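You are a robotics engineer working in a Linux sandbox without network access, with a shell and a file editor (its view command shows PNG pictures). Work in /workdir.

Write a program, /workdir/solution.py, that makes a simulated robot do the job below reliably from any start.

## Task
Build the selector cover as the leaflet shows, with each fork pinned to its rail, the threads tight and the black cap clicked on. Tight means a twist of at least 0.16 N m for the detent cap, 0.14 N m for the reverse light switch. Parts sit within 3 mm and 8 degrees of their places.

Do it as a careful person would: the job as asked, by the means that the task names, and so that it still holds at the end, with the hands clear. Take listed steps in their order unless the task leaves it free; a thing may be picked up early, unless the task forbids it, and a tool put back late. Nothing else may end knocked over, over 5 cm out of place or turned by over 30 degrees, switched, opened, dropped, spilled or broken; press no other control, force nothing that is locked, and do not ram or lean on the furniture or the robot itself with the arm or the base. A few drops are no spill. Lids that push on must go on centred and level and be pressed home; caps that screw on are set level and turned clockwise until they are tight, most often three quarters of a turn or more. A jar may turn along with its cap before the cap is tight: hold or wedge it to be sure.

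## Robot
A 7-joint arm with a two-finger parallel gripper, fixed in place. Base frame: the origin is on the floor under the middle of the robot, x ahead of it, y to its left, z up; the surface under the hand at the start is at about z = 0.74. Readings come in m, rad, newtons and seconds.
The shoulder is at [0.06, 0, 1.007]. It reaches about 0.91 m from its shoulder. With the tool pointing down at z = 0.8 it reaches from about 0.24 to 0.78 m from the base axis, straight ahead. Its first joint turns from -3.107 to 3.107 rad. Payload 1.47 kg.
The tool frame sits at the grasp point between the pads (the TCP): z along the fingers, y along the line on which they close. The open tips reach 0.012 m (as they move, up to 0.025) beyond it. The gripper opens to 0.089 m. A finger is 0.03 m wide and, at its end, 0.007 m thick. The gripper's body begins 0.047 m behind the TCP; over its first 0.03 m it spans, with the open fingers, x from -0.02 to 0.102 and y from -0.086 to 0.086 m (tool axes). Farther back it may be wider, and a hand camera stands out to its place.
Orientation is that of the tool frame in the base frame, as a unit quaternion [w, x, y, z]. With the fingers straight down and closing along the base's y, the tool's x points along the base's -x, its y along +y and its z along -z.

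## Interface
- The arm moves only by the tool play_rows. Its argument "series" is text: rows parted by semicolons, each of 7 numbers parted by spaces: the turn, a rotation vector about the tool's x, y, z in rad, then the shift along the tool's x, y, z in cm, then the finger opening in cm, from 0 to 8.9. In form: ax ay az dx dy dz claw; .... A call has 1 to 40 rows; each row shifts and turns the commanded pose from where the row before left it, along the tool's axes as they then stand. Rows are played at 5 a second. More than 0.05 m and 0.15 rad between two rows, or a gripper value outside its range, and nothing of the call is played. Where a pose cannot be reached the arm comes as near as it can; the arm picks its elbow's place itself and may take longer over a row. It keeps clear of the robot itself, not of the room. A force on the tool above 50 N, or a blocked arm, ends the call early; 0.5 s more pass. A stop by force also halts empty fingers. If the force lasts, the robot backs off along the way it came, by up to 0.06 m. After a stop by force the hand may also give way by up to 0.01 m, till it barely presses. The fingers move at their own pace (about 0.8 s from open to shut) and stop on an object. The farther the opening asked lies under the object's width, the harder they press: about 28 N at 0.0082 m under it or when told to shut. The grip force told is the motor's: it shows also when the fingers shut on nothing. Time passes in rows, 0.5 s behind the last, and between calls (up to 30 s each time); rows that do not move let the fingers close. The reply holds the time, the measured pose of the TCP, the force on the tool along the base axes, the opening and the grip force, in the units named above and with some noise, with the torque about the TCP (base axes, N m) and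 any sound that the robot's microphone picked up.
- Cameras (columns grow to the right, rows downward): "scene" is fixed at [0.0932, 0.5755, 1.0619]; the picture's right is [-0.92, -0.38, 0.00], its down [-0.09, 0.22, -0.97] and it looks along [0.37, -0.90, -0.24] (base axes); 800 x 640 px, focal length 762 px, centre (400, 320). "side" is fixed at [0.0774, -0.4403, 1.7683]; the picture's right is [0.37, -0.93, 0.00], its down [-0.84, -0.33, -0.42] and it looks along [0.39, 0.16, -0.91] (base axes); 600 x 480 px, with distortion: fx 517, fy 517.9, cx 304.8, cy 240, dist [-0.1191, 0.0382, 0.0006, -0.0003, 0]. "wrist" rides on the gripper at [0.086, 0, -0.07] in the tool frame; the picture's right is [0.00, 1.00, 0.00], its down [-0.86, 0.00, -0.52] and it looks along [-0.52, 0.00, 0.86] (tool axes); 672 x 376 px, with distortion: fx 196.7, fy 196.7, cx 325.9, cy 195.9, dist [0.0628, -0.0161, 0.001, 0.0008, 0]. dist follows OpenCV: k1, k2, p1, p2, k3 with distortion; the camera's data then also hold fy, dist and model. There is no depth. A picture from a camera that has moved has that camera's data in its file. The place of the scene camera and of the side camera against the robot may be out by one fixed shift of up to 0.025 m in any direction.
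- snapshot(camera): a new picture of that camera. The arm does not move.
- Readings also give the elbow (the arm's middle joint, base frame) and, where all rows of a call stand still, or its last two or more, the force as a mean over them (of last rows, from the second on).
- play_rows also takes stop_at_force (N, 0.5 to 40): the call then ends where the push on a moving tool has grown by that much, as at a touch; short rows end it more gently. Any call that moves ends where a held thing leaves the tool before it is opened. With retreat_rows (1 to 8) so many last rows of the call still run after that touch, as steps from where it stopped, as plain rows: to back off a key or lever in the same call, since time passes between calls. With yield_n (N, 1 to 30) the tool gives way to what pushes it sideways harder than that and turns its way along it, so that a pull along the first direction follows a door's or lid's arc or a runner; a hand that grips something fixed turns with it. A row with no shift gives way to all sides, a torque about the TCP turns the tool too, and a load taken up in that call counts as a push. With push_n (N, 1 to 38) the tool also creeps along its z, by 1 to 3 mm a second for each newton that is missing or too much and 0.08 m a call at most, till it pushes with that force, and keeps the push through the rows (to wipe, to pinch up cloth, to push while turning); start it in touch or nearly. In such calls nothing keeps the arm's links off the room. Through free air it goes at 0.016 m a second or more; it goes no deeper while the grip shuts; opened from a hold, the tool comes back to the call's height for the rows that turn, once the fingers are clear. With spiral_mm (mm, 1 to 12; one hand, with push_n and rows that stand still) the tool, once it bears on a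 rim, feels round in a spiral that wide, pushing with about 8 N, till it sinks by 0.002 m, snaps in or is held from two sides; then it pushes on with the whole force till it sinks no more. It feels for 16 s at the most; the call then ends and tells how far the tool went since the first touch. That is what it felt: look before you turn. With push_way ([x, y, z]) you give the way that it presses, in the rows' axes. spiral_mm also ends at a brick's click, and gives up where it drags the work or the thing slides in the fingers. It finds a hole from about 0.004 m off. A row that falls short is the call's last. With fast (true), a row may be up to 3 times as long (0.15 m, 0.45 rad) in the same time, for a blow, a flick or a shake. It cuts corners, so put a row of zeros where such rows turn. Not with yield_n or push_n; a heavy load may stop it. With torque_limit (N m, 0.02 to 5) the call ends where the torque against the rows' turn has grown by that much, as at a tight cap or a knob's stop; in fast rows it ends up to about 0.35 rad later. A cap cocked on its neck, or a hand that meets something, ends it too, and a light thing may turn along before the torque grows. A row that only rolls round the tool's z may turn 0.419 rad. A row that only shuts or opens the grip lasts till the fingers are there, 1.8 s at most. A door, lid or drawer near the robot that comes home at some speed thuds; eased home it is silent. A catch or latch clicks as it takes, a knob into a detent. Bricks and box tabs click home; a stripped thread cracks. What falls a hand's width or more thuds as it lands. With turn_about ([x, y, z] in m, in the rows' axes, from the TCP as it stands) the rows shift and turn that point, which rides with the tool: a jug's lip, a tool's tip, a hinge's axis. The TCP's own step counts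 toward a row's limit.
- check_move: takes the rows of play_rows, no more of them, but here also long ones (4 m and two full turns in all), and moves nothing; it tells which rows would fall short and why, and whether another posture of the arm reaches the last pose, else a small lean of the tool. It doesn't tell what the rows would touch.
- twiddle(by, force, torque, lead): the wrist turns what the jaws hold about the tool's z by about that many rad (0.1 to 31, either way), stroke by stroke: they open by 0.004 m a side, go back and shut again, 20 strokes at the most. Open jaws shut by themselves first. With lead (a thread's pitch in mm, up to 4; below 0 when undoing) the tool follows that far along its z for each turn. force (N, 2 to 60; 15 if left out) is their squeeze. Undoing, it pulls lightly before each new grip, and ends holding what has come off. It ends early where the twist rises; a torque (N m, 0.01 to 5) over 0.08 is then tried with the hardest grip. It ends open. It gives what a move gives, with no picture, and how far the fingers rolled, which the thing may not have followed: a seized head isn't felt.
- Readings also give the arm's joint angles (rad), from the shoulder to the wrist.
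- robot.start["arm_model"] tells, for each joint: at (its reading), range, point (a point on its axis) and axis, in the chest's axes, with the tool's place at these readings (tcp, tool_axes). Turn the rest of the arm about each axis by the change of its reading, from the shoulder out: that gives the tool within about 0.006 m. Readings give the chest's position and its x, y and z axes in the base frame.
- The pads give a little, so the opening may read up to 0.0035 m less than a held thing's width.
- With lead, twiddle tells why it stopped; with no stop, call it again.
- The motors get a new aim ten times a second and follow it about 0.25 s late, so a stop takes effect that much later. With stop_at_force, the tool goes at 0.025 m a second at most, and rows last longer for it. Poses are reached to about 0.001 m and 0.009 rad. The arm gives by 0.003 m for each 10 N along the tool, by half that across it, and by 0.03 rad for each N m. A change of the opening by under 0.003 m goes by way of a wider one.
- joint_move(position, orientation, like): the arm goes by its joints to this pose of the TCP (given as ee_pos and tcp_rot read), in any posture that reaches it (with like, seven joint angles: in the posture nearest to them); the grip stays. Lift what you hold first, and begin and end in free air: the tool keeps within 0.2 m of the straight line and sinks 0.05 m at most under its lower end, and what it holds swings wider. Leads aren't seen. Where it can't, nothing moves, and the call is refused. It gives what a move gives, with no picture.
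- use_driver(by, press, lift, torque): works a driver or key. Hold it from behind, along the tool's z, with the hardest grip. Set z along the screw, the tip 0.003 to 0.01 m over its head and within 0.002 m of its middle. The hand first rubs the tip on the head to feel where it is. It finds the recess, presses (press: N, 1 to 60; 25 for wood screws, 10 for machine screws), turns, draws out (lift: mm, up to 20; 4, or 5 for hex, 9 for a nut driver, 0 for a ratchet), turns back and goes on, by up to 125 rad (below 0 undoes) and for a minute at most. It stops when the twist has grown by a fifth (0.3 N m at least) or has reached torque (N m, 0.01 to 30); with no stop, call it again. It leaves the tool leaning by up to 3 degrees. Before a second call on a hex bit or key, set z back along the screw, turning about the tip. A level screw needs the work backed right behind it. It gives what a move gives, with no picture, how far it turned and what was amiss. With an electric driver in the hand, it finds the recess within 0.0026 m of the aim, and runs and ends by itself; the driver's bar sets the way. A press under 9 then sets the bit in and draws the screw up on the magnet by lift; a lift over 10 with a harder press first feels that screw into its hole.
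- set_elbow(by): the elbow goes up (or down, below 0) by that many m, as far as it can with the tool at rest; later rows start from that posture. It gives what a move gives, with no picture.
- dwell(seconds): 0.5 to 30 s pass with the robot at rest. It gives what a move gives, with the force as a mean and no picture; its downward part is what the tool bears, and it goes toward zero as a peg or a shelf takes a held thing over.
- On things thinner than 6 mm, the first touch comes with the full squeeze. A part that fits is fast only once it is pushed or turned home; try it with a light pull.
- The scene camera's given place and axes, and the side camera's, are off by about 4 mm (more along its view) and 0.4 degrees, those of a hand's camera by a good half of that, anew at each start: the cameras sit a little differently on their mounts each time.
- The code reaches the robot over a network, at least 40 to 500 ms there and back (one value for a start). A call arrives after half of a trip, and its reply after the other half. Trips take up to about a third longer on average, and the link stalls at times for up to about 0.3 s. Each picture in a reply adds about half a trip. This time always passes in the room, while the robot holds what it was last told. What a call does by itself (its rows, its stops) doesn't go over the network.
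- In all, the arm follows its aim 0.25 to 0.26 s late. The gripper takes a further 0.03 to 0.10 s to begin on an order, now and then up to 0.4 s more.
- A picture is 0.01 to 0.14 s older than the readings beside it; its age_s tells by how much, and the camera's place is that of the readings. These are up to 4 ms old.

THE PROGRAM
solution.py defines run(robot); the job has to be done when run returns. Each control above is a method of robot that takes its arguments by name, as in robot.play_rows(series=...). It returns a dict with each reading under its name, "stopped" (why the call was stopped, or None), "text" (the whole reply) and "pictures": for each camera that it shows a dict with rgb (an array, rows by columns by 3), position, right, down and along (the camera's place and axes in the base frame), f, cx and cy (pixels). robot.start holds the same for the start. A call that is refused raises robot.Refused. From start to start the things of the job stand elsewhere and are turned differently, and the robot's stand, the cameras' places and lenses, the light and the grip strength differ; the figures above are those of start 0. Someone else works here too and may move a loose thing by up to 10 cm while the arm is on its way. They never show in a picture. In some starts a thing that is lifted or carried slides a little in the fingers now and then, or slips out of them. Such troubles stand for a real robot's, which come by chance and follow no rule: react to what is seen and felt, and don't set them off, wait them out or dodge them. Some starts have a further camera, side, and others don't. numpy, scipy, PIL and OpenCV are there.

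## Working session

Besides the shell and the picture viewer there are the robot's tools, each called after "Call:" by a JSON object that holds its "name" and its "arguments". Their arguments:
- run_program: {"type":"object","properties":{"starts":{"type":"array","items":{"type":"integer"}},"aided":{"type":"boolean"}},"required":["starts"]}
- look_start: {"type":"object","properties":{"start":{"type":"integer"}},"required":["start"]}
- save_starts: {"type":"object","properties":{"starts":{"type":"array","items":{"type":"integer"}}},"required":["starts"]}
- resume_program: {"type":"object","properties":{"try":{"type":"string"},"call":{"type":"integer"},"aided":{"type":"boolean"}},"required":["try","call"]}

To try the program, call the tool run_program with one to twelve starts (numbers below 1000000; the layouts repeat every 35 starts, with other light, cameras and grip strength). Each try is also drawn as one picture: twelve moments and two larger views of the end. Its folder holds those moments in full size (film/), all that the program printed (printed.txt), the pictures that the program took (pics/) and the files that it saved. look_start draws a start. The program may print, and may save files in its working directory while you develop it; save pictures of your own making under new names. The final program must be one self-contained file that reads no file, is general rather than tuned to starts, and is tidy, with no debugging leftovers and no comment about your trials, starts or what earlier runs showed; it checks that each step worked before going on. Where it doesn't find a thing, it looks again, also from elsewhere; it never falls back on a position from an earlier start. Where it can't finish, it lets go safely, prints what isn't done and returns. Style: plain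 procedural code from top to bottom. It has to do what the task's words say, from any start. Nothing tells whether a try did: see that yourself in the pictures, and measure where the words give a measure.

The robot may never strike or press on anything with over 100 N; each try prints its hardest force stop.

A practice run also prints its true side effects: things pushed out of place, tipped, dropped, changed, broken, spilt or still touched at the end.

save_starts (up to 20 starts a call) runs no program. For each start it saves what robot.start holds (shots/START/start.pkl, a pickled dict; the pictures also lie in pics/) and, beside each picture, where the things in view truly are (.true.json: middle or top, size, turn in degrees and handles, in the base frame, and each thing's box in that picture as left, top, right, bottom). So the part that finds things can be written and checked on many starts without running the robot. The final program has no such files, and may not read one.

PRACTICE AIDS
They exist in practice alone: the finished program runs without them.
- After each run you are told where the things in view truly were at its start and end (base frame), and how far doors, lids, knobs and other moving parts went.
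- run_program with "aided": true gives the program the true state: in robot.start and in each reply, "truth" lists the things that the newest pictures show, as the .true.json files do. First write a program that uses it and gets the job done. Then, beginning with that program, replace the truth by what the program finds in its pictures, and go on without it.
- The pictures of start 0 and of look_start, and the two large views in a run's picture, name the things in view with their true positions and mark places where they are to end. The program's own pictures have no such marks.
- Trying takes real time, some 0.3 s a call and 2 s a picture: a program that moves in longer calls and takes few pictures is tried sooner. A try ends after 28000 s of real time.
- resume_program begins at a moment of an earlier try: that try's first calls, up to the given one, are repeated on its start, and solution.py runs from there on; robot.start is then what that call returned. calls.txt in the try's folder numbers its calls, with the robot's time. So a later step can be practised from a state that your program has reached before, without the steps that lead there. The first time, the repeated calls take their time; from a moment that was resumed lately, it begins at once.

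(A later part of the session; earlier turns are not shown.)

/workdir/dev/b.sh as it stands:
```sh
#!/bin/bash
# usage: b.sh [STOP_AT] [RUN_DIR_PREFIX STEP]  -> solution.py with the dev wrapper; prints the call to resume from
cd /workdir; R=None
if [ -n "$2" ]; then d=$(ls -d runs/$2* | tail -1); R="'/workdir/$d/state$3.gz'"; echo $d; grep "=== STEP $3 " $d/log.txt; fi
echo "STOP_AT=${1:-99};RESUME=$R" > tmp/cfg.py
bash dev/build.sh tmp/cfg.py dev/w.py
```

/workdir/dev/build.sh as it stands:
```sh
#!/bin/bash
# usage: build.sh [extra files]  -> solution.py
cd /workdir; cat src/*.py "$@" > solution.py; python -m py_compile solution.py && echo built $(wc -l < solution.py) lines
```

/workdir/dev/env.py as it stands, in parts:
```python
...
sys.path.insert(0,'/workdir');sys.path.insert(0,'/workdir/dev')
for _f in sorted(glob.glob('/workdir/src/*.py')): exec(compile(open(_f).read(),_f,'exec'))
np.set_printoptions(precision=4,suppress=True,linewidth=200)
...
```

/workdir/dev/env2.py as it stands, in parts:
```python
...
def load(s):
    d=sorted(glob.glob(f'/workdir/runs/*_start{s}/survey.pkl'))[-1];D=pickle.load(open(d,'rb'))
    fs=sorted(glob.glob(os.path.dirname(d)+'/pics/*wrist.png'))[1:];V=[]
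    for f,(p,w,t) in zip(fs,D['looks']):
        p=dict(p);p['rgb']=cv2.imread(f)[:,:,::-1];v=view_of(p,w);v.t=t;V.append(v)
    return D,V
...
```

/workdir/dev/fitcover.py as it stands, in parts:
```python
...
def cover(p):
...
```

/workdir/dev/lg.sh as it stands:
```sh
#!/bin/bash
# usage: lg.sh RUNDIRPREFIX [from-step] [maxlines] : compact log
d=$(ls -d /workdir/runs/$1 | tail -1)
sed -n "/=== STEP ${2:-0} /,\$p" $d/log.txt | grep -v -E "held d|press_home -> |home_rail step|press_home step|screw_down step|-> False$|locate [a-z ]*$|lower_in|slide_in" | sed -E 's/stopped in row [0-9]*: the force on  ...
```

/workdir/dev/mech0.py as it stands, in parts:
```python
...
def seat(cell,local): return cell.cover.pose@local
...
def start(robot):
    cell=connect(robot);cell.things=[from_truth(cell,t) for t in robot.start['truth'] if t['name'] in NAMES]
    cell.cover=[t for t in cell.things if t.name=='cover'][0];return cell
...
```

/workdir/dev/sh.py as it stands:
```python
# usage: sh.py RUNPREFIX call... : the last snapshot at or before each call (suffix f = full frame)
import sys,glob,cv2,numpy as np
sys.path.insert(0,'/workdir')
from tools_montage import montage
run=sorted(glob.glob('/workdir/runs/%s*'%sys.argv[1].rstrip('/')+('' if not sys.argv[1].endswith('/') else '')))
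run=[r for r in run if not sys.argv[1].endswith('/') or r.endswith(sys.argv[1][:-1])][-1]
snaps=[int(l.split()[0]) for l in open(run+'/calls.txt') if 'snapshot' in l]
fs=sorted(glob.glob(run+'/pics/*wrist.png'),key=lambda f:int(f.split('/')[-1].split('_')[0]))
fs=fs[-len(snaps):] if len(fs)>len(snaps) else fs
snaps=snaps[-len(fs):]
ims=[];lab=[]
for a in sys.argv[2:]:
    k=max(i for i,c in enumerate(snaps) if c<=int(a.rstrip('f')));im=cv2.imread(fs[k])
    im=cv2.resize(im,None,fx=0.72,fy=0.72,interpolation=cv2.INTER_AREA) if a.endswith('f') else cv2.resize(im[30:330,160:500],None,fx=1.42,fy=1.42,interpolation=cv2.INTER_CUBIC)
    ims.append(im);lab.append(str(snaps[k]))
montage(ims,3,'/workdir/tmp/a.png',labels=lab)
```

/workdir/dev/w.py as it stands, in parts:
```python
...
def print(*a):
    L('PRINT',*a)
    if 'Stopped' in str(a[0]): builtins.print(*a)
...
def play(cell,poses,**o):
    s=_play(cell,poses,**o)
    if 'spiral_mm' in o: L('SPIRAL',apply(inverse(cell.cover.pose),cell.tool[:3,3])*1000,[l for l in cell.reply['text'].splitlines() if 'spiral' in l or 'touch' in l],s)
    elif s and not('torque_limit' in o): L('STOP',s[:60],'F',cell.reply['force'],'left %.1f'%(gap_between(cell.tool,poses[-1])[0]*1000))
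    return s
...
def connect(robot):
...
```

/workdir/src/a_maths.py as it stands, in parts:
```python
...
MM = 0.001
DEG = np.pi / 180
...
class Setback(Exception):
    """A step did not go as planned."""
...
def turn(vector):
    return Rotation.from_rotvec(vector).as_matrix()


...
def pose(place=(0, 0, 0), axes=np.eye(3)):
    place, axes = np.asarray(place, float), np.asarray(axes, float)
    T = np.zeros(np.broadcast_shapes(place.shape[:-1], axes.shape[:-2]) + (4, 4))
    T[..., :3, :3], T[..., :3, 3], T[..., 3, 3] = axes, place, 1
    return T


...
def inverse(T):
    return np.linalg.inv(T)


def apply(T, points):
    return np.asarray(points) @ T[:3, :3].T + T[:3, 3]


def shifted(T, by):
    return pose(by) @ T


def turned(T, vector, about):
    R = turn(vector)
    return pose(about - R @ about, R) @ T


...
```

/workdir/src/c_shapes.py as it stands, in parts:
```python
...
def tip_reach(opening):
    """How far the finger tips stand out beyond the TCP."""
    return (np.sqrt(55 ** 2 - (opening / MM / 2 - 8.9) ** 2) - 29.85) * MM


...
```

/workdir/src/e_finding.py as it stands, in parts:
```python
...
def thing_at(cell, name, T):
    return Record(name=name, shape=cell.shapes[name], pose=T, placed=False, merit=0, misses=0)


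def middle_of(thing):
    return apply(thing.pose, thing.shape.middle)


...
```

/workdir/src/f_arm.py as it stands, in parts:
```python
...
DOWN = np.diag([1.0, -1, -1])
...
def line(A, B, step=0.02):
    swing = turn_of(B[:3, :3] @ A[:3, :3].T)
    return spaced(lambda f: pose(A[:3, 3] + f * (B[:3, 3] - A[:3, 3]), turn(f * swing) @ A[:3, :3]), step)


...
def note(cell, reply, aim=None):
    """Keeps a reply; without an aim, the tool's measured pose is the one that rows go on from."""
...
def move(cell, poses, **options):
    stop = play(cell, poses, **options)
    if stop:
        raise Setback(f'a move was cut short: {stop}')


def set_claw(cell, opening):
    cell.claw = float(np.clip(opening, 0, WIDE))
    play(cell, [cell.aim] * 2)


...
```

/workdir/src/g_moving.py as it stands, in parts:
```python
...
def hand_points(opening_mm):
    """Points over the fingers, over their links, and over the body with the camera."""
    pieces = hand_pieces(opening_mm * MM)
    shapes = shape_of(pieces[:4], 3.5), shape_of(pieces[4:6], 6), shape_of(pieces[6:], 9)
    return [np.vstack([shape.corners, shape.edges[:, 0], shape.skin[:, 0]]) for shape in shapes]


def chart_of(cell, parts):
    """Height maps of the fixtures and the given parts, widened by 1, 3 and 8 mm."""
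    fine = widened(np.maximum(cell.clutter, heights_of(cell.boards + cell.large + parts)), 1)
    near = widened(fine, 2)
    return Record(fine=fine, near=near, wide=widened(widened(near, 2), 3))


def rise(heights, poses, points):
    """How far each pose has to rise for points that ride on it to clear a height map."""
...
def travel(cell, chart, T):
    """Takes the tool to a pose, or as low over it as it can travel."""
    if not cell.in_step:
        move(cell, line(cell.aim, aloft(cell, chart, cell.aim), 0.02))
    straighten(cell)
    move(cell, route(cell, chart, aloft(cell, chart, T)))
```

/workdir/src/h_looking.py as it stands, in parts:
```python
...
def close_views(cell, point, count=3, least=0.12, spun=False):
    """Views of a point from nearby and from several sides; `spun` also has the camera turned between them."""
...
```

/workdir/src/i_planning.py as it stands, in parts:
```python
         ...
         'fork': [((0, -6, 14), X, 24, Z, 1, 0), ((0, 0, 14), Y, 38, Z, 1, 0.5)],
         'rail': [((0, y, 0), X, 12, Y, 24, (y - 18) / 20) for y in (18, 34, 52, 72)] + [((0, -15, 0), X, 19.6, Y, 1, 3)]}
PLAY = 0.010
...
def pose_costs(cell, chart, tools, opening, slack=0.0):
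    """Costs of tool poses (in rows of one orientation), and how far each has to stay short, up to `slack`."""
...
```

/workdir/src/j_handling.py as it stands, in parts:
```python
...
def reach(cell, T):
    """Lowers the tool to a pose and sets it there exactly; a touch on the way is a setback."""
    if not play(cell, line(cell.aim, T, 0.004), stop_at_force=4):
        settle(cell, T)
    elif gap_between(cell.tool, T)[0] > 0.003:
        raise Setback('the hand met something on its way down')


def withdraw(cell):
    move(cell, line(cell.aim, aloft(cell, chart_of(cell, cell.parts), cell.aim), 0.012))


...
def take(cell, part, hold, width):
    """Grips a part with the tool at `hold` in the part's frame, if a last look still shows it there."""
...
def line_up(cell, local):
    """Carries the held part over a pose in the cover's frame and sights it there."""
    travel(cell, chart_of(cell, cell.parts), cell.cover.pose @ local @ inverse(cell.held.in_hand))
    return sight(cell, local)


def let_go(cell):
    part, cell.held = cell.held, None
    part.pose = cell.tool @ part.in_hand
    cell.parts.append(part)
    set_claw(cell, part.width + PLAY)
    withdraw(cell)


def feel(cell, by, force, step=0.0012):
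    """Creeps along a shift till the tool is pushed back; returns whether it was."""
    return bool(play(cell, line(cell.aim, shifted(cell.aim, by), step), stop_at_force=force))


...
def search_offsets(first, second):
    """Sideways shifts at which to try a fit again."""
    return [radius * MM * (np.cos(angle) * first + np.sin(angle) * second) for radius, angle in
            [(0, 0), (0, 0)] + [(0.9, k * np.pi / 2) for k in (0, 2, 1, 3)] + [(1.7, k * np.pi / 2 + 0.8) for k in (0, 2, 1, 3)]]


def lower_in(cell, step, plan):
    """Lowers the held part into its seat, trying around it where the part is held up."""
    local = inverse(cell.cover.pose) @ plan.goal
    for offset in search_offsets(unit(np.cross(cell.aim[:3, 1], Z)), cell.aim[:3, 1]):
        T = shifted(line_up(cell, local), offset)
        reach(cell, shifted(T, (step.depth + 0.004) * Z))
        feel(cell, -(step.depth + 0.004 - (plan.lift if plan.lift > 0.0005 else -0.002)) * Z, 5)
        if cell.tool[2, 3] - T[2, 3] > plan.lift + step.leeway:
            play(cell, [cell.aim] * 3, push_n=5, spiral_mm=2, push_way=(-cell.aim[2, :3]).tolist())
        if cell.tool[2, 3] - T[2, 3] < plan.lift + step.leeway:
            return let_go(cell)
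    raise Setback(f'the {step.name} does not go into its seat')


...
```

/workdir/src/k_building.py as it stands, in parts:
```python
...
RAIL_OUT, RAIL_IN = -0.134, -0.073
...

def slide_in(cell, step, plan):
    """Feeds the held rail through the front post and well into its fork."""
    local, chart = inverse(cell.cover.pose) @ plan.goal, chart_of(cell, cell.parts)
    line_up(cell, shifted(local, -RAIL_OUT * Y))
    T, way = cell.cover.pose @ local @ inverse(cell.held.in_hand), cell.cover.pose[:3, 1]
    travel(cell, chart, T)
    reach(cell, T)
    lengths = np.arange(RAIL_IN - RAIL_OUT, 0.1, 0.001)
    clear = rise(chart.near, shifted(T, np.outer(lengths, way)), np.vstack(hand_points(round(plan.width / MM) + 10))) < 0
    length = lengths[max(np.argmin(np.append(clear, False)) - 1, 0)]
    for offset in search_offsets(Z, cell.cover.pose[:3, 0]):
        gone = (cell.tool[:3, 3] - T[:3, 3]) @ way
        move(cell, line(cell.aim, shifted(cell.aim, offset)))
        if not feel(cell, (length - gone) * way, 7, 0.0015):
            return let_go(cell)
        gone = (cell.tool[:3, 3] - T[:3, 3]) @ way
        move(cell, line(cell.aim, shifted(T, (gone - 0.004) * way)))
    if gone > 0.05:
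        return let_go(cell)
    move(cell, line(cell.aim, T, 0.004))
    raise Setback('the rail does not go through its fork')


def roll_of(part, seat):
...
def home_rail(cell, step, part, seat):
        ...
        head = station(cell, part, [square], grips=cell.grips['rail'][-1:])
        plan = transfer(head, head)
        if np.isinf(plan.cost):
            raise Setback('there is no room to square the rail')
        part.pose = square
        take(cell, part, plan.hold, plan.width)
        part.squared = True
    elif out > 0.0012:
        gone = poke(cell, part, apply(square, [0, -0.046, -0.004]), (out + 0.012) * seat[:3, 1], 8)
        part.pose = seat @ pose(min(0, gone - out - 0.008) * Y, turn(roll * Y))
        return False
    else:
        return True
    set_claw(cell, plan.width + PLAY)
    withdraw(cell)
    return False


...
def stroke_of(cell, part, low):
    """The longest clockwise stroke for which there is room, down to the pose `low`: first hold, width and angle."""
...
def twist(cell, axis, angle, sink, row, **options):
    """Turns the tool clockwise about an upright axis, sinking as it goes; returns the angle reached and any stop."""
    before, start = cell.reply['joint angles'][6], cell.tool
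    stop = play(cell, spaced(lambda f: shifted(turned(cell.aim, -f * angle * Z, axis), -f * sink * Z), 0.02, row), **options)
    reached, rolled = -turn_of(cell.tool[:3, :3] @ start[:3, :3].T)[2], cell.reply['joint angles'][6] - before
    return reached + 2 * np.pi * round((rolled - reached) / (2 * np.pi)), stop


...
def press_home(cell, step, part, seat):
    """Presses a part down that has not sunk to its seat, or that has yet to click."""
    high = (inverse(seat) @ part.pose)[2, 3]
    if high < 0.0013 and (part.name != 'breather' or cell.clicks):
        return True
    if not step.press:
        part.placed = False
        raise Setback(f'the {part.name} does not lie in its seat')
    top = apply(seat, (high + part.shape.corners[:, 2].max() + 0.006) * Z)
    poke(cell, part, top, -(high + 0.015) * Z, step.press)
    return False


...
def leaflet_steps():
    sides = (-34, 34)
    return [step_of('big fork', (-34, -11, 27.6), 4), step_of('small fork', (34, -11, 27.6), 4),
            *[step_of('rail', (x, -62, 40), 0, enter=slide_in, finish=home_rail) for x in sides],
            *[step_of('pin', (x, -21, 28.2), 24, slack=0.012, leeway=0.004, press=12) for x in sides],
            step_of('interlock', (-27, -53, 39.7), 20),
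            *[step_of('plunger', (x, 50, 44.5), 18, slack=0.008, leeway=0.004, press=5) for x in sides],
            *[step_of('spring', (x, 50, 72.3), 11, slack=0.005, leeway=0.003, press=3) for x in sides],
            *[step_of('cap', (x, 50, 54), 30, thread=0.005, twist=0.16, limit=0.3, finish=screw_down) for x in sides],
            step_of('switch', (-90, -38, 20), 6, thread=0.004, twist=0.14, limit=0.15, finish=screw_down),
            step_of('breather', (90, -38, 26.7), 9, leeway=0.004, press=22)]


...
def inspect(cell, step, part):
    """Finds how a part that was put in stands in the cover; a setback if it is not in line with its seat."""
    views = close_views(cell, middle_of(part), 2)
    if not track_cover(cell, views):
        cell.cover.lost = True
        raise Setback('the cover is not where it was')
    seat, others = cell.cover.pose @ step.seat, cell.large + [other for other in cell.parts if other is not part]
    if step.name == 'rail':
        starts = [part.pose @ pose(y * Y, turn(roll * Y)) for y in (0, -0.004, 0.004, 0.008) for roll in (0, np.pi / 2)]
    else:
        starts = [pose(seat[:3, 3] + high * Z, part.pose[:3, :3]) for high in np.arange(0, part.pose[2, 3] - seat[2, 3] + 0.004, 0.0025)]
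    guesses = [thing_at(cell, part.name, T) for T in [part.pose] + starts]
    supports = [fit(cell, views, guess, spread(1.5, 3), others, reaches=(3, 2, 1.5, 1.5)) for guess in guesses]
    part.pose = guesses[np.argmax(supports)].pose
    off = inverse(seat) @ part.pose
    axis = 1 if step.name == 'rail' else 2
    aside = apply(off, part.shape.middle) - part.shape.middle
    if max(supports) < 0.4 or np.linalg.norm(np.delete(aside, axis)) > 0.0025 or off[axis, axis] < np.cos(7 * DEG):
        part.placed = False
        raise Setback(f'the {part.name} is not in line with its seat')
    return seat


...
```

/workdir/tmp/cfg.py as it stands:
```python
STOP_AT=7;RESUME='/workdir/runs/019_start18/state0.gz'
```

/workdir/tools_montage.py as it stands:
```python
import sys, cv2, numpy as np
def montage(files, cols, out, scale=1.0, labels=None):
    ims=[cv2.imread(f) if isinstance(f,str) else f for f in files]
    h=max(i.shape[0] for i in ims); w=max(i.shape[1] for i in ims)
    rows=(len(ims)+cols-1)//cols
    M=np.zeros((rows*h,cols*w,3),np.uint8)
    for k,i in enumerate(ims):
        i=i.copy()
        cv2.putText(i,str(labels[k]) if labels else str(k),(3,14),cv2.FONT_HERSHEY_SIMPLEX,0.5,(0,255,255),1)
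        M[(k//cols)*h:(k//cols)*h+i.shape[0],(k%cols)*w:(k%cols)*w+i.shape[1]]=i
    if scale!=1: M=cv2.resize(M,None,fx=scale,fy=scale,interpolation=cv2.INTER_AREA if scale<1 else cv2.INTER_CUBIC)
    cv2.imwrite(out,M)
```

```bash
cd /workdir; cat > dev/ed.py <<'EOF'
import glob,re
def sub(a,b,n=1):
    hits=[f for f in sorted(glob.glob('/workdir/src/*.py'))+['/workdir/dev/w.py'] if a in open(f).read()]
    assert len(hits)==1,(a[:60],hits); s=open(hits[0]).read(); assert s.count(a)==n,(a[:60],s.count(a)); open(hits[0],'w').write(s.replace(a,b))
def put(code,after=None):
    """replace the function(s) of the same name, or insert after the named function"""
    for fn in re.split(r'\n\n\n(?=def |@)',code.strip('\n')):
        name=re.search(r'def (\w+)',fn).group(1)
        for key in (name,after):
            pat=re.compile(r'^(@cache\n)?def %s\(.*?(?=\n\n\n|\n?\Z)'%key,re.S|re.M)
            hits=[f for f in sorted(glob.glob('/workdir/src/*.py')) if pat.search(open(f).read())]
            if hits:
                s=open(hits[0]).read();m=pat.search(s)
                s=s[:m.start()]+fn+s[m.end():] if key==name else s[:m.end()]+'\n\n\n'+fn+s[m.end():]
                open(hits[0],'w').write(s);break
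        else: raise Exception('no place for '+name)
        after=name
def drop(name):
    pat=re.compile(r'\n\n\n(@cache\n)?def %s\(.*?(?=\n\n\n|\n?\Z)'%name,re.S)
    f=[f for f in sorted(glob.glob('/workdir/src/*.py')) if pat.search(open(f).read())][0]
    s=open(f).read();open(f,'w').write(pat.sub('',s,1))
EOF
python - <<'EOF'
exec(open('dev/ed.py').read())
put('''
def work_in(cell, way, force):
    """Presses along a way, feeling around where the part is held up, till it sinks no more."""
    play(cell, [cell.aim] * 3, push_n=force, spiral_mm=2, push_way=(way @ cell.aim[:3, :3]).tolist())
''',after='feel')
sub("play(cell, [cell.aim] * 3, push_n=5, spiral_mm=2, push_way=(-cell.aim[2, :3]).tolist())","work_in(cell, -Z, 5)")
put('''
def poke(cell, part, spot, way, distance, force):
    """Pushes a part at a spot with the shut fingers for a distance; returns how much of that is left."""
    level = abs(way[2]) < 0.5
    spins = (90, 270) if level else np.arange(0, 360, 15)
    axes = np.array([cell.cover.pose[:3, :3] @ turn(spin * DEG * Z) @ turn(tilt * DEG * Y) @ DOWN for spin in spins for tilt in (0, -8, 8, -16, 16)])
    tips = (hand_points(0)[0] - tip_reach(0) * Z) @ axes.transpose(0, 2, 1)
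    leads = np.where(np.linalg.norm(np.cross(tips, way), axis=2) < (0.013 if level else 0.007), tips @ way, -1).max(1)
    tools = pose(spot - np.outer(leads, way) - tip_reach(0) * axes[..., 2], axes)[:, None]
    others = chart_of(cell, [other for other in cell.parts if other is not part])
    costs = sum(pose_costs(cell, others, shifted(tools, along * way), 0)[0] for along in (-0.005, distance))
    if not np.isfinite(costs).any():
        raise Setback(f'there is no room to push the {part.name}')
    T, cell.claw = tools[costs.argmin(), 0], 0.0
    travel(cell, chart_of(cell, cell.parts), shifted(T, -0.005 * way))
    reach(cell, shifted(T, -0.005 * way))
    feel(cell, (distance + 0.011) * way, force, 0.002)
    for _ in range(2):
        if (cell.tool[:3, 3] - T[:3, 3]) @ way < distance - 0.003:
            work_in(cell, way, min(force, 8))
    left = distance - (cell.tool[:3, 3] - T[:3, 3]) @ way
    move(cell, line(cell.aim, shifted(cell.aim, -0.004 * way)))
    withdraw(cell)
    return max(left, 0)
''')
sub('''        gone = poke(cell, part, apply(square, [0, -0.046, -0.004]), (out + 0.012) * seat[:3, 1], 8)
        part.pose = seat @ pose(min(0, gone - out - 0.008) * Y, turn(roll * Y))
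''','''        out = poke(cell, part, apply(part.pose, -0.0248 * Y) - 0.004 * Z, seat[:3, 1], out, 7)
        part.pose = seat @ pose(-out * Y, turn(roll * Y))
''')
sub('''    top = apply(seat, (high + part.shape.corners[:, 2].max() + 0.006) * Z)
    poke(cell, part, top, -(high + 0.015) * Z, step.press)
''','''    poke(cell, part, apply(seat, (high + part.shape.corners[:, 2].max()) * Z), -Z, high, step.press)
''')
sub("(y - 18) / 20) for y","(y - 18) / 40) for y")
put('''
def slide_in(cell, step, plan):
    """Feeds the held rail through the front post and its fork, as far as the fingers have room."""
    local, chart = inverse(cell.cover.pose) @ plan.goal, chart_of(cell, cell.parts)
    line_up(cell, shifted(local, -RAIL_OUT * Y))
    T, way = cell.cover.pose @ local @ inverse(cell.held.in_hand), cell.cover.pose[:3, 1]
    travel(cell, chart, T)
    reach(cell, T)
    lengths = np.arange(RAIL_IN - RAIL_OUT, 0.09, 0.001)
    clear = rise(chart.near, shifted(T, np.outer(lengths, way)), np.vstack(hand_points(round((plan.width + PLAY) / MM)))) < 0
    length = lengths[max(np.argmin(np.append(clear, False)) - 1, 0)]
    for offset in search_offsets(Z, cell.cover.pose[:3, 0]):
        gone = (cell.tool[:3, 3] - T[:3, 3]) @ way
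        move(cell, line(cell.aim, shifted(cell.aim, offset)))
        if not feel(cell, (length - gone) * way, 7, 0.0015):
            return let_go(cell)
        gone = (cell.tool[:3, 3] - T[:3, 3]) @ way
        move(cell, line(cell.aim, shifted(T, (gone - 0.004) * way)))
    if gone > 0.05:
        return let_go(cell)
    move(cell, line(cell.aim, T, 0.004))
    raise Setback('the rail does not go through its fork')
''')
sub("views = close_views(cell, middle_of(part), 2)","views = close_views(cell, part.pose[:3, 3] if step.name == 'rail' else middle_of(part), 2)")
EOF
bash dev/b.sh 7 020_start18 2
```

```text
runs/020_start18
128 232 6  === STEP 2 rail
built 1987 lines
```

Call:
{"name": "resume_program", "arguments": {"try": "runs/020_start18", "call": 128}}

```text
start 18: the program ran to its end; ended at 578 s after 195 calls; force stops 0; side effects: none; picture: runs/021_start18/film.png
truly, at the start (base frame, m): selector cover middle [0.567, 0.28, 0.771], turned -108.0 degrees; big shift fork middle [0.531, 0.457, 0.781], turned 16.0 degrees; selector rail middle [0.394, 0.312, 0.748], turned -27.0 degrees; fork pin middle [0.281, 0.439, 0.757], turned -91.0 degrees; detent plunger middle [0.433, 0.706, 0.759], turned -130.0 degrees; detent spring middle [0.456, 0.601, 0.758], turned -5.0 degrees; small shift fork middle [0.598, -0.02, 0.768], turned -140.0 degrees; selector rail middle [0.395, -0.099, 0.756], turned 15.0 degrees; fork pin middle [0.299, -0.006, 0.757], turned 9.0 degrees; detent plunger middle [0.313, 0.191, 0.759], turned 20.0 degrees; detent spring middle [0.31, 0.113, 0.748], turned -120.0 degrees; interlock plunger middle [0.264, 0.289, 0.747], turned -68.0 degrees; detent cap middle [0.415, 0.492, 0.769], turned 52.0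 degrees; detent cap middle [0.464, -0.036, 0.769], turned 167.0 degrees; reverse light switch middle [0.276, 0.069, 0.76], turned 23.0 degrees; breather cap middle [0.42, 0.148, 0.747], turned -164.0 degrees
truly, at the end (base frame, m): selector cover middle [0.567, 0.28, 0.771], turned -108.0 degrees; big shift fork middle [0.567, 0.315, 0.799], turned -108.0 degrees; selector rail middle [0.547, 0.25, 0.78], turned -108.0 degrees; fork pin middle [0.557, 0.319, 0.787], turned -109.0 degrees; detent plunger middle [0.433, 0.706, 0.759], turned -130.0 degrees; detent spring middle [0.456, 0.601, 0.758], turned -5.0 degrees; small shift fork middle [0.546, 0.251, 0.796], turned -108.0 degrees; selector rail middle [0.568, 0.315, 0.78], turned -108.0 degrees; fork pin middle [0.537, 0.254, 0.787], turned 15.0 degrees; detent plunger middle [0.313, 0.191, 0.759], turned 20.0 degrees; detent spring middle [0.31, 0.113, 0.748], turned -120.0 degrees; interlock plunger middle [0.516, 0.297, 0.78], turned -108.0 degrees; detent cap middle [0.415, 0.492, 0.769], turned 52.0 degrees; detent cap middle [0.464, -0.036, 0.769], turned 167.0 degrees; reverse light switch middle [0.276, 0.069, 0.76], turned 23.0 degrees; breather cap middle [0.42, 0.148, 0.747], turned -164.0 degrees
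Stopped: dev stop. Not done: plunger, plunger, spring, spring, cap, cap, switch, breather.
```

```bash
cd /workdir; bash dev/lg.sh 021_start18 2 90
```

```text
128 232 3 === STEP 2 rail
128 232 3 clear_corridor [518 331 780.] tilt 0
141 252 4 locate -> <rail [409 -149 756.] tilt 180 m0.64>
141 252 5 next_move -> <plan c0.5 lift 0.0 hold [-22.39 0 15.41] r[11.99 -11.56 -89.4 ]>
141 252 5 pick_up
145 264 6 shut_on -> w 11.6 f 20 F [0.0, 0.4, 0.6]
154 291 6 feel -> False tool [-33.61 -91.81 59.7 ] F [0.08 -1.55 0.3 ]
160 298 7 inspect -> [0.32 -47.33 -1.17] r[0.49 0.07 0.02]
160 298 7 poke <rail [473 346 779.] tilt 0 m0.64> [449.49 353.14 774.62] [952.51 -304.52 0 ] 0.0473 7
166 309 7 STOP force F [-0.9, -0.8, 0.1] left 46.5
166 309 7 feel -> True tool [-34.54 -140.17 60.1 ] F [1.04 -0.61 0.1 ]
167 314 7 SPIRAL [-34.22 -102.07 59.1 ] ['the tool went since the first touch: [0.0361, -0.0117, -0.0001]'] stopped in row 3: it sank and be
169 317 7 poke -> 0.0003
175 324 7 inspect -> [-0.52 -0.08 -0.62] r[0.5 0.1 -0.55]
175 324 7 home_rail -> True
175 324 7 === STEP 3 rail
175 324 7 clear_corridor [497 267 780.] tilt 0
187 340 9 locate -> <rail [371 265 749.] tilt 178 m0.65>
187 340 10 next_move -> <plan c0.3 lift 0.0 hold [-23 0 20.07] r[0.93 0.93 -90 ]>
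187 340 10 pick_up
192 354 10 shut_on -> w 11.3 f 24 F [-0.3, -0.3, -0.6]
203 381 10 feel -> False tool [33.48 -83.7 60.1 ] F [0.53 -0.99 -1.4 ]
209 389 11 inspect -> [0.05 -44.57 -1.3 ] r[0.94 -0.57 0.16]
209 389 11 poke <rail [455 280 779.] tilt 1 m0.65> [431.23 287.67 774.29] [952.83 -303.52 0 ] 0.0446 7
215 399 11 STOP force F [-1.0, 0.5, 0.5] left 49.4
215 399 11 feel -> True tool [34.72 -146.53 58.7 ] F [-0.17 -1.1 0.5 ]
216 403 11 SPIRAL [35.03 -139.93 60 ] ['the tool went since the first touch: [0.006, -0.0024, 0.0015]'] stopped in row 3: it sank and bears 
217 410 11 SPIRAL [34.01 -102.15 61.8 ] ['the tool went since the first touch: [0.0362, -0.0114, 0.0017]'] stopped in row 3: it sank and bea
219 412 11 poke -> 0.0004
225 419 12 inspect -> [0.32 -0.19 -0.45] r[0.43 -1.17 0.3 ]
225 419 12 home_rail -> True
225 419 12 === STEP 4 pin
231 426 13 locate -> <pin [281 439 739.] tilt 0 m0.69>
231 426 14 next_move -> <plan c0.3 lift 0.5 hold [-0 0 49.39] r[4.37 -179.95 -0 ]>
231 426 14 pick_up
237 440 14 shut_on -> w 12.9 f 20 F [-0.6, -0.2, -0.2]
246 457 14 feel -> False tool [-34.23 -21.23 78 ] F [0.54 -0.04 0.1 ]
252 465 14 inspect -> [-0.25 0.1 1.21] r[-0.11 -0.08 81.59]
252 465 14 === STEP 5 pin
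259 475 15 locate -> <pin [299 -6 739.] tilt 1 m0.66>
259 475 16 next_move -> <plan c1.3 lift 0.7 hold [12.58 -0 49.89] r[178.2 -2.86 -23.46]>
259 475 16 pick_up
265 487 16 shut_on -> w 13.1 f 20 F [0.2, 0.5, 0.6]
273 503 16 feel -> False tool [33.75 -19.68 81.8 ] F [0.04 0.54 -0.4 ]
279 511 16 inspect -> [-0.14 0.48 1.58] r[0.17 0.26 113.33]
279 511 16 poke <pin [537 254 770.] tilt 0 m0.66> [536.38 254.06 804.78] [-0 -0 -1000.] 0.0016 12
285 523 16 STOP force F [-0.9, 0.6, 1.0] left 9.3
285 523 16 feel -> True tool [33.99 -21.4 89.4 ] F [-0.3 -1.04 1 ]
287 526 17 poke -> 0.0018
293 533 17 inspect -> [-0.73 1.07 1.27] r[0.75 -0.57 113.39]
293 533 17 === STEP 6 interlock
299 541 18 locate -> <interlock [254 314 747.] tilt 90 m0.73>
299 541 18 next_move -> <plan c0.2 lift 0.0 hold [27 -0 20.12] r[-62.65 -73.28 62.65]>
299 541 18 pick_up
306 553 18 shut_on -> w 13.5 f 23 F [-0.6, 0.4, -0.1]
314 568 18 STOP force F [0.3, 0.0, 1.2] left 1.5
314 568 18 feel -> True tool [-0.64 -53.09 59.4 ] F [-0.09 0.29 1.2 ]
322 576 18 inspect -> [-0.19 -0.12 -0.45] r[-0.35 0.13 80.78]
322 576 19 === STEP 7 plunger
322 576 19 PRINT Stopped: dev stop Not done: plunger, plunger, spring, spring, cap, cap, switch, breather.
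323 578 19 END mem 188.248
```

```bash
cd /workdir; python - <<'EOF'
import json,glob
f=sorted(glob.glob('shots/18/pics/*.true.json'))[0]
d=json.load(open(f))
print(type(d), list(d)[:5] if isinstance(d,dict) else len(d))
L=d if isinstance(d,list) else d.get('things',d)
keys=set()
for t in L: keys|=set(t)
print(keys)
print([t for t in L if 'pin' in t['name']][0])
EOF
python dev/sh.py 021_start18 250 252 291 293 320 322
```

```text
<class 'dict'> ['time_s', 'things']
{'name', 'yaw', 'centre', 'tilt', 'foot_top_z', 'size', 'box'}
{'name': 'fork pin', 'centre': [0.281, 0.439, 0.757], 'size': [0.013, 0.013, 0.035], 'yaw': -91.0, 'tilt': 0, 'foot_top_z': [0.74, 0.775], 'box': [395, 460, 408, 492]}
```

View /workdir/tmp/a.png

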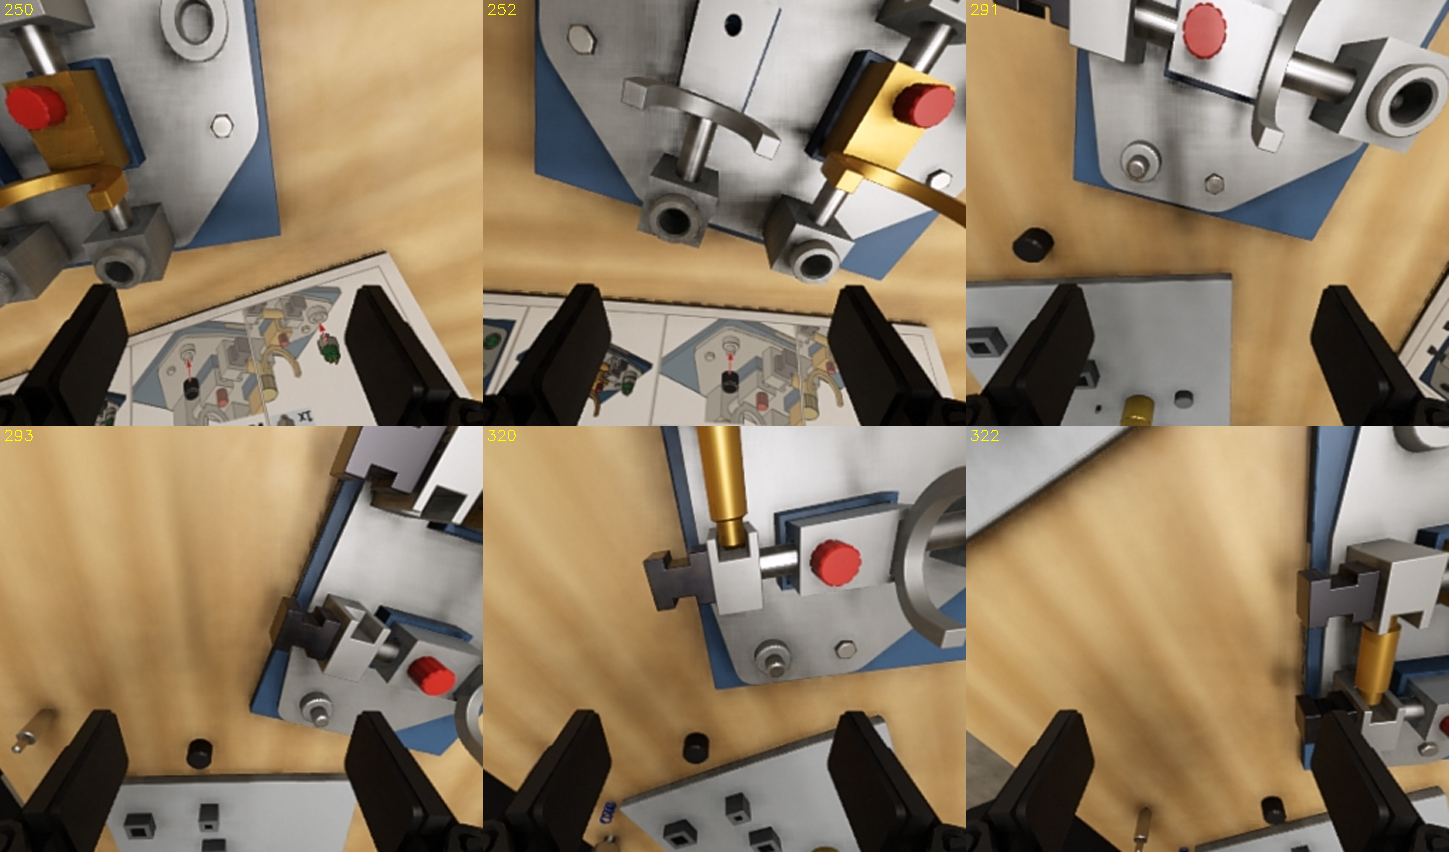

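```bash
cd /workdir; python - <<'EOF'
exec(open('dev/ed.py').read())
sub("(x, -21, 28.2), 24, slack","(x, -21, 29.4), 23, slack")
EOF
bash dev/b.sh 99 021_start18 7
```

```text
runs/021_start18
322 576 19  === STEP 7 plunger
built 1987 lines
```

Call:
{"name": "resume_program", "arguments": {"try": "runs/021_start18", "call": 322}}

```text
start 18: the program ran to its end; ended at 1976 s after 927 calls; force stops 0; side effects: none; picture: runs/022_start18/film.png
truly, at the start (base frame, m): selector cover middle [0.567, 0.28, 0.771], turned -108.0 degrees; big shift fork middle [0.531, 0.457, 0.781], turned 16.0 degrees; selector rail middle [0.394, 0.312, 0.748], turned -27.0 degrees; fork pin middle [0.281, 0.439, 0.757], turned -91.0 degrees; detent plunger middle [0.433, 0.706, 0.759], turned -130.0 degrees; detent spring middle [0.456, 0.601, 0.758], turned -5.0 degrees; small shift fork middle [0.598, -0.02, 0.768], turned -140.0 degrees; selector rail middle [0.395, -0.099, 0.756], turned 15.0 degrees; fork pin middle [0.299, -0.006, 0.757], turned 9.0 degrees; detent plunger middle [0.313, 0.191, 0.759], turned 20.0 degrees; detent spring middle [0.31, 0.113, 0.748], turned -120.0 degrees; interlock plunger middle [0.264, 0.289, 0.747], turned -68.0 degrees; detent cap middle [0.415, 0.492, 0.769], turned 52.0 degrees; detent cap middle [0.464, -0.036, 0.769], turned 167.0 degrees; reverse light switch middle [0.276, 0.069, 0.76], turned 23.0 degrees; breather cap middle [0.42, 0.148, 0.747], turned -164.0 degrees
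truly, at the end (base frame, m): selector cover middle [0.567, 0.28, 0.771], turned -108.0 degrees; big shift fork middle [0.567, 0.315, 0.799], turned -108.0 degrees; selector rail middle [0.547, 0.25, 0.78], turned -108.0 degrees; fork pin middle [0.557, 0.319, 0.787], turned -109.0 degrees; detent plunger middle [0.624, 0.297, 0.803], turned 82.0 degrees; detent spring middle [0.604, 0.233, 0.82], turned -116.0 degrees; small shift fork middle [0.546, 0.251, 0.796], turned -108.0 degrees; selector rail middle [0.568, 0.315, 0.78], turned -108.0 degrees; fork pin middle [0.537, 0.254, 0.787], turned 15.0 degrees; detent plunger middle [0.604, 0.233, 0.803], turned -36.0 degrees; interlock plunger middle [0.516, 0.297, 0.78], turned -108.0 degrees; detent cap middle [0.415, 0.492, 0.769], turned 52.0 degrees; detent cap middle [0.625, 0.297, 0.813], turned 73.0 degrees; reverse light switch middle [0.276, 0.069, 0.76], turned 23.0 degrees; breather cap middle [0.42, 0.148, 0.747], turned -164.0 degrees; selector leaflet middle [0.804, 0.208, 0.873], turned -94.0 degrees
Stopped: the cap could not be fitted. Not done: cap, cap, switch, breather.
```

```bash
cd /workdir; bash dev/lg.sh 022_start18 7 100
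```

```text
322 576 1 === STEP 7 plunger
328 587 2 locate -> <plunger [433 706 739.] tilt 1 m0.63>
328 587 3 next_move -> <plan c1.8 lift 2.5 hold [-16.5 0 39.99] r[88.72 125.59 23.77]>
328 587 3 pick_up
335 601 3 shut_on -> w 12.1 f 25 F [0.4, -0.2, 0.0]
340 615 3 STOP force F [0.0, -0.6, 1.0] left 1.6
340 615 3 feel -> True tool [-36.99 44.95 91.1 ] F [0.57 0.18 1 ]
348 625 3 inspect -> [0.27 -0.17 -0.93] r[-0.48 -0.19 -54.79]
348 625 3 === STEP 8 plunger
354 633 4 locate -> <plunger [313 191 739.] tilt 0 m0.62>
354 633 5 next_move -> <plan c0.5 lift 0.5 hold [0 0 43.07] r[108.17 143.87 0 ]>
354 633 5 pick_up
361 648 6 shut_on -> w 12.2 f 26 F [0.2, -0.3, 0.3]
369 662 6 feel -> False tool [33.73 50.83 88.8 ] F [-0.24 0.76 -0 ]
376 670 6 inspect -> [0.63 0.99 -0.64] r[1.25 -1.59 37.38]
376 670 6 === STEP 9 spring
382 679 7 locate -> <spring [310 113 739.] tilt 2 m0.68>
382 679 8 next_move -> <plan c0.7 lift 0.0 hold [5 -0 28.03] r[178.47 23.41 0 ]>
382 679 8 pick_up
389 694 8 shut_on -> w 10.6 f 21 F [-0.7, -0.5, 0.3]
397 708 8 feel -> False tool [-30.33 53.48 103.4 ] F [0.6 -0.23 -0.4 ]
403 715 8 inspect -> [0.01 -0.22 -0.6 ] r[-0.49 -1.37 -149.86]
403 715 9 === STEP 10 spring
409 724 9 locate -> <spring [456 601 750.] tilt 1 m0.68>
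409 724 10 next_move -> <plan c0.5 lift 0.0 hold [7.07 0 27.75] r[15.71 -164.31 -2.07]>
409 724 10 pick_up
416 738 10 shut_on -> w 10.0 f 21 F [0.1, 0.8, 0.8]
424 751 10 STOP force F [0.6, 0.2, -0.1] left 11.7
424 751 10 feel -> True tool [36.41 47.88 110.6 ] F [-0.37 0.51 -0.1 ]
425 756 10 SPIRAL [40.69 48.62 100.3 ] ['the tool went since the first touch: [-0.0009, -0.0042, -0.0102]'] stopped in row 3: it sank and be
433 765 10 inspect -> [0.23 0.21 -1.01] r[0.63 0.44 -28.01]
433 765 11 === STEP 11 cap
439 773 11 locate -> <cap [464 -36 750.] tilt 1 m0.65>
439 773 13 next_move -> <plan c0.0 lift 0.0 hold [0 0 44.92] r[132.96 121.33 0 ]>
439 773 13 pick_up
446 786 13 shut_on -> w 29.0 f 24 F [-1.0, 0.0, 0.1]
454 804 13 STOP force F [-1.0, 0.4, -0.6] left 2.7
454 804 13 feel -> True tool [-33.58 50.55 104.5 ] F [-0.08 -1.07 -0.6 ]
462 813 14 inspect -> [0.19 0.17 4.27] r[0.45 -0.52 3.3 ]
462 813 14 stroke_of -> [-0 -0 44.92] r[142.8 -109.58 -0 ] 315 deg
470 836 14 twist -> 5.50 tq 0.03 F [-1.3, -2.4, -0.4] z 841.8 w 28.3 gf 26
477 854 14 twist -> 5.49 tq -0.05 F [0.9, 0.0, -0.4] z 840.2 w 28.7 gf 26
484 873 14 twist -> 5.49 tq -0.05 F [0.1, 1.7, -2.6] z 840.2 w 28.2 gf 24
489 885 14 twist -> 2.05 stopped in row 17: the torque tq -0.16 F [-0.6, 1.3, 0.6] z 838.9 w 28.5 gf 26
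490 890 14 twist -> 0.49 tq 0.19 F [0.0, -0.1, 0.2] z 839.4 w 28.5 gf 25
498 890 14 mean_twist -> 0.136
507 901 14 mean_twist -> -0.004
514 919 15 inspect -> [-0.03 -0.26 -0.29] r[0.08 0.04 -114.48]
514 919 15 stroke_of -> [0 -0 44.92] r[166.3 68.88 0 ] 315 deg
520 932 15 twist -> 0.03 stopped in row 2: the torque g tq -0.22 F [0.2, 0.3, 0.2] z 838.2 w 28.6 gf 24
521 936 15 twist -> 0.48 tq 0.22 F [-0.2, -0.2, 1.4] z 838.9 w 28.6 gf 25
529 936 15 mean_twist -> 0.135
538 948 15 mean_twist -> -0.005
545 966 15 inspect -> [0.05 0.14 -0.34] r[0.59 -0.13 -116.45]
545 966 16 stroke_of -> [0 -0 44.92] r[166.3 68.88 0 ] 315 deg
553 976 16 twist -> 0.03 stopped in row 2: the torque g tq -0.22 F [0.4, 0.0, -0.6] z 838.0 w 28.8 gf 26
554 982 16 twist -> 0.49 tq 0.17 F [-0.1, -0.9, 0.5] z 838.5 w 28.8 gf 25
562 982 16 mean_twist -> 0.095
571 993 16 mean_twist -> -0.005
578 1011 16 inspect -> [0.19 0.24 -0.19] r[0.76 0.04 -118.3 ]
578 1011 16 stroke_of -> [0 -0 44.92] r[166.3 68.88 0 ] 315 deg
586 1021 16 twist -> 0.03 stopped in row 2: the torque g tq -0.15 F [0.5, -0.3, -0.4] z 839.1 w 29.1 gf 24
587 1026 16 twist -> 0.49 tq 0.16 F [0.2, -1.1, 2.0] z 839.7 w 29.1 gf 23
595 1026 17 mean_twist -> 0.071
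604 1038 17 mean_twist -> 0.006
611 1056 17 inspect -> [0.2 0.15 -0.35] r[0.88 -0.01 -120.2 ]
611 1056 17 stroke_of -> [0 0 44.92] r[155.88 90 0 ] 315 deg
617 1064 17 twist -> 0.04 stopped in row 2: the torque g tq -0.08 F [1.3, 1.1, 0.4] z 838.4 w 28.7 gf 24
618 1070 17 twist -> 0.49 tq 0.09 F [-0.1, -0.2, -0.4] z 838.6 w 28.7 gf 24
626 1070 17 mean_twist -> 0.024
635 1081 17 mean_twist -> 0.005
642 1100 18 inspect -> [0.13 0.13 -0.19] r[0.36 -0.57 -122.2 ]
642 1100 18 stroke_of -> [0 0 44.92] r[155.88 90 0 ] 315 deg
650 1112 18 twist -> 0.02 stopped in row 2: the torque g tq -0.17 F [0.7, 2.4, -0.6] z 839.3 w 28.7 gf 26
651 1118 18 twist -> 0.49 tq 0.05 F [-0.2, 1.0, -0.1] z 839.8 w 28.7 gf 25
659 1118 18 mean_twist -> -0.004
668 1129 18 mean_twist -> -0.001
675 1148 19 inspect -> [0.02 0.27 -0.16] r[0.53 0.49 -123.35]
675 1148 19 stroke_of -> [0 0 44.92] r[155.88 90 0 ] 315 deg
681 1159 19 twist -> 0.03 stopped in row 2: the torque g tq -0.22 F [-0.2, -0.8, 0.0] z 838.3 w 28.2 gf 26
682 1165 19 twist -> 0.49 tq 0.09 F [-2.9, -1.4, 2.1] z 838.5 w 28.7 gf 26
690 1165 19 mean_twist -> 0.079
699 1176 19 mean_twist -> 0.015
706 1195 19 inspect -> [-0.1 0.15 -0.45] r[0.02 -0.07 -125.23]
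706 1195 20 stroke_of -> [0 0 44.92] r[155.88 90 0 ] 315 deg
714 1208 20 twist -> 0.03 stopped in row 2: the torque g tq -0.16 F [0.0, 0.9, 0.3] z 838.6 w 29.1 gf 25
715 1213 20 twist -> 0.49 tq 0.12 F [1.7, 1.6, 2.1] z 839.3 w 28.4 gf 25
723 1213 20 mean_twist -> 0.083
732 1224 20 mean_twist -> 0.003
739 1243 20 inspect -> [0.12 0.29 1.11] r[0.19 0.11 -126.7 ]
739 1243 21 stroke_of -> [0 0 44.92] r[155.88 90 0 ] 315 deg
747 1256 21 twist -> 0.03 stopped in row 2: the torque g tq -0.18 F [-0.8, 0.3, -0.2] z 840.5 w 28.6 gf 26
748 1260 21 twist -> 0.49 tq 0.14 F [0.1, -1.0, 1.6] z 841.2 w 28.6 gf 25
756 1260 21 mean_twist -> 0.109
765 1272 21 mean_twist -> 0.010
772 1290 21 inspect -> [0.07 0.23 -0.32] r[0.29 -0.56 -128.53]
772 1290 21 stroke_of -> [0 0 44.92] r[155.88 90 0 ] 315 deg
780 1303 21 twist -> 0.01 stopped in row 2: the torque g tq -0.16 F [0.6, 1.2, -0.3] z 839.2 w 28.7 gf 24
781 1308 21 twist -> 0.49 tq 0.11 F [-0.1, -1.0, 1.4] z 839.6 w 28.2 gf 25
789 1308 21 mean_twist -> 0.107
```

```bash
cd /workdir; cat > dev/x1.py <<'EOF'
def run(robot):
    cell=connect(robot);cell.parts=[p for p in cell.parts if not(p.name=='cap' and np.linalg.norm(p.pose[:2,3]-[0.464,-0.036])<0.02)]
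    cell.claw=0.04;cell.in_step=False;note(cell,robot.start)
    seat=cell.cover.pose@pose([-0.034,0.05,0.054]);part=thing_at(cell,'cap',seat);part.placed=True;cell.parts.append(part);axis=seat[:3,3]
    def yaw():
        r=cell.robot.snapshot(camera='wrist');return [t['yaw'] for t in r['truth'] if t['name']=='detent cap' and t['centre'][2]>0.8]
    def tq(n=2): return np.mean([cell.robot.dwell(seconds=0.5)['wrist_torque'][2] for _ in range(n)])
    L('noise',[cell.robot.dwell(seconds=0.5)['wrist_torque'][2] for _ in range(8)],[cell.robot.dwell(seconds=2)['wrist_torque'][2] for _ in range(8)])
    try:
      for tipz,back in ((22,0.9),(4,0.9)):
        hold,width,angle=stroke_of(cell,part,seat);hold=hold.copy();hold[2,3]=tipz*MM+tip_reach(0.028)
        hold=pose(0*Z,turn(-1.5*Z))@hold
        take(cell,part,hold,width);L('yaw',yaw(),'w',cell.reply['grip_width'],cell.reply['gripper_force'])
        twist(cell,axis,-back,0,0.05);L('yaw',yaw())
        out=[];ws=[]
        for k in range(60):
            play(cell,[turned(cell.aim,-0.03*Z,axis)]);out.append(int(round(100*(cell.reply['wrist_torque'][2]+2*tq())/3)));ws.append(round(cell.reply['grip_width']*1000,1))
            if k%10==9: out.append(yaw())
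        L(tipz,out);L(ws)
        set_claw(cell,width+PLAY);L('yaw',yaw());withdraw(cell)
    except Exception: L(traceback.format_exc())
EOF
d=runs/022_start18; echo "STOP_AT=99;RESUME='/workdir/$d/state11.gz'" > tmp/cfg.py; bash dev/build.sh tmp/cfg.py dev/w.py dev/x1.py; sed -n 505,512p $d/calls.txt
```

```text
built 2008 lines
505 908.8 s dwell
506 910.0 s dwell
507 911.3 s dwell
508 912.7 s play_rows
509 914.4 s play_rows
510 915.5 s joint_move
511 917.1 s play_rows
512 917.3 s snapshot
```

Call:
{"name": "resume_program", "arguments": {"try": "runs/022_start18", "call": 508, "aided": true}}

```text
start 18: the program ran to its end; ended at 1399 s after 411 calls; force stops 0; side effects: none; picture: runs/023_start18/film.png
truly, at the start (base frame, m): selector cover middle [0.567, 0.28, 0.771], turned -108.0 degrees; big shift fork middle [0.531, 0.457, 0.781], turned 16.0 degrees; selector rail middle [0.394, 0.312, 0.748], turned -27.0 degrees; fork pin middle [0.281, 0.439, 0.757], turned -91.0 degrees; detent plunger middle [0.433, 0.706, 0.759], turned -130.0 degrees; detent spring middle [0.456, 0.601, 0.758], turned -5.0 degrees; small shift fork middle [0.598, -0.02, 0.768], turned -140.0 degrees; selector rail middle [0.395, -0.099, 0.756], turned 15.0 degrees; fork pin middle [0.299, -0.006, 0.757], turned 9.0 degrees; detent plunger middle [0.313, 0.191, 0.759], turned 20.0 degrees; detent spring middle [0.31, 0.113, 0.748], turned -120.0 degrees; interlock plunger middle [0.264, 0.289, 0.747], turned -68.0 degrees; detent cap middle [0.415, 0.492, 0.769], turned 52.0 degrees; detent cap middle [0.464, -0.036, 0.769], turned 167.0 degrees; reverse light switch middle [0.276, 0.069, 0.76], turned 23.0 degrees; breather cap middle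 [0.42, 0.148, 0.747], turned -164.0 degrees
truly, at the end (base frame, m): selector cover middle [0.566, 0.28, 0.771], turned -108.0 degrees; big shift fork middle [0.567, 0.315, 0.799], turned -108.0 degrees; selector rail middle [0.547, 0.25, 0.78], turned -108.0 degrees; fork pin middle [0.557, 0.319, 0.787], turned -109.0 degrees; detent plunger middle [0.624, 0.297, 0.803], turned 82.0 degrees; detent spring middle [0.604, 0.233, 0.82], turned -116.0 degrees; small shift fork middle [0.546, 0.251, 0.796], turned -108.0 degrees; selector rail middle [0.568, 0.315, 0.78], turned -108.0 degrees; fork pin middle [0.537, 0.254, 0.787], turned 15.0 degrees; detent plunger middle [0.604, 0.233, 0.803], turned -36.0 degrees; interlock plunger middle [0.516, 0.297, 0.78], turned -108.0 degrees; detent cap middle [0.415, 0.492, 0.769], turned 52.0 degrees; detent cap middle [0.624, 0.297, 0.813], turned 73.0 degrees; reverse light switch middle [0.276, 0.069, 0.76], turned 23.0 degrees; breather cap middle [0.42, 0.148, 0.747], turned -164.0 degrees; selector leaflet middle [0.804, 0.208, 0.873], turned -94.0 degrees
```

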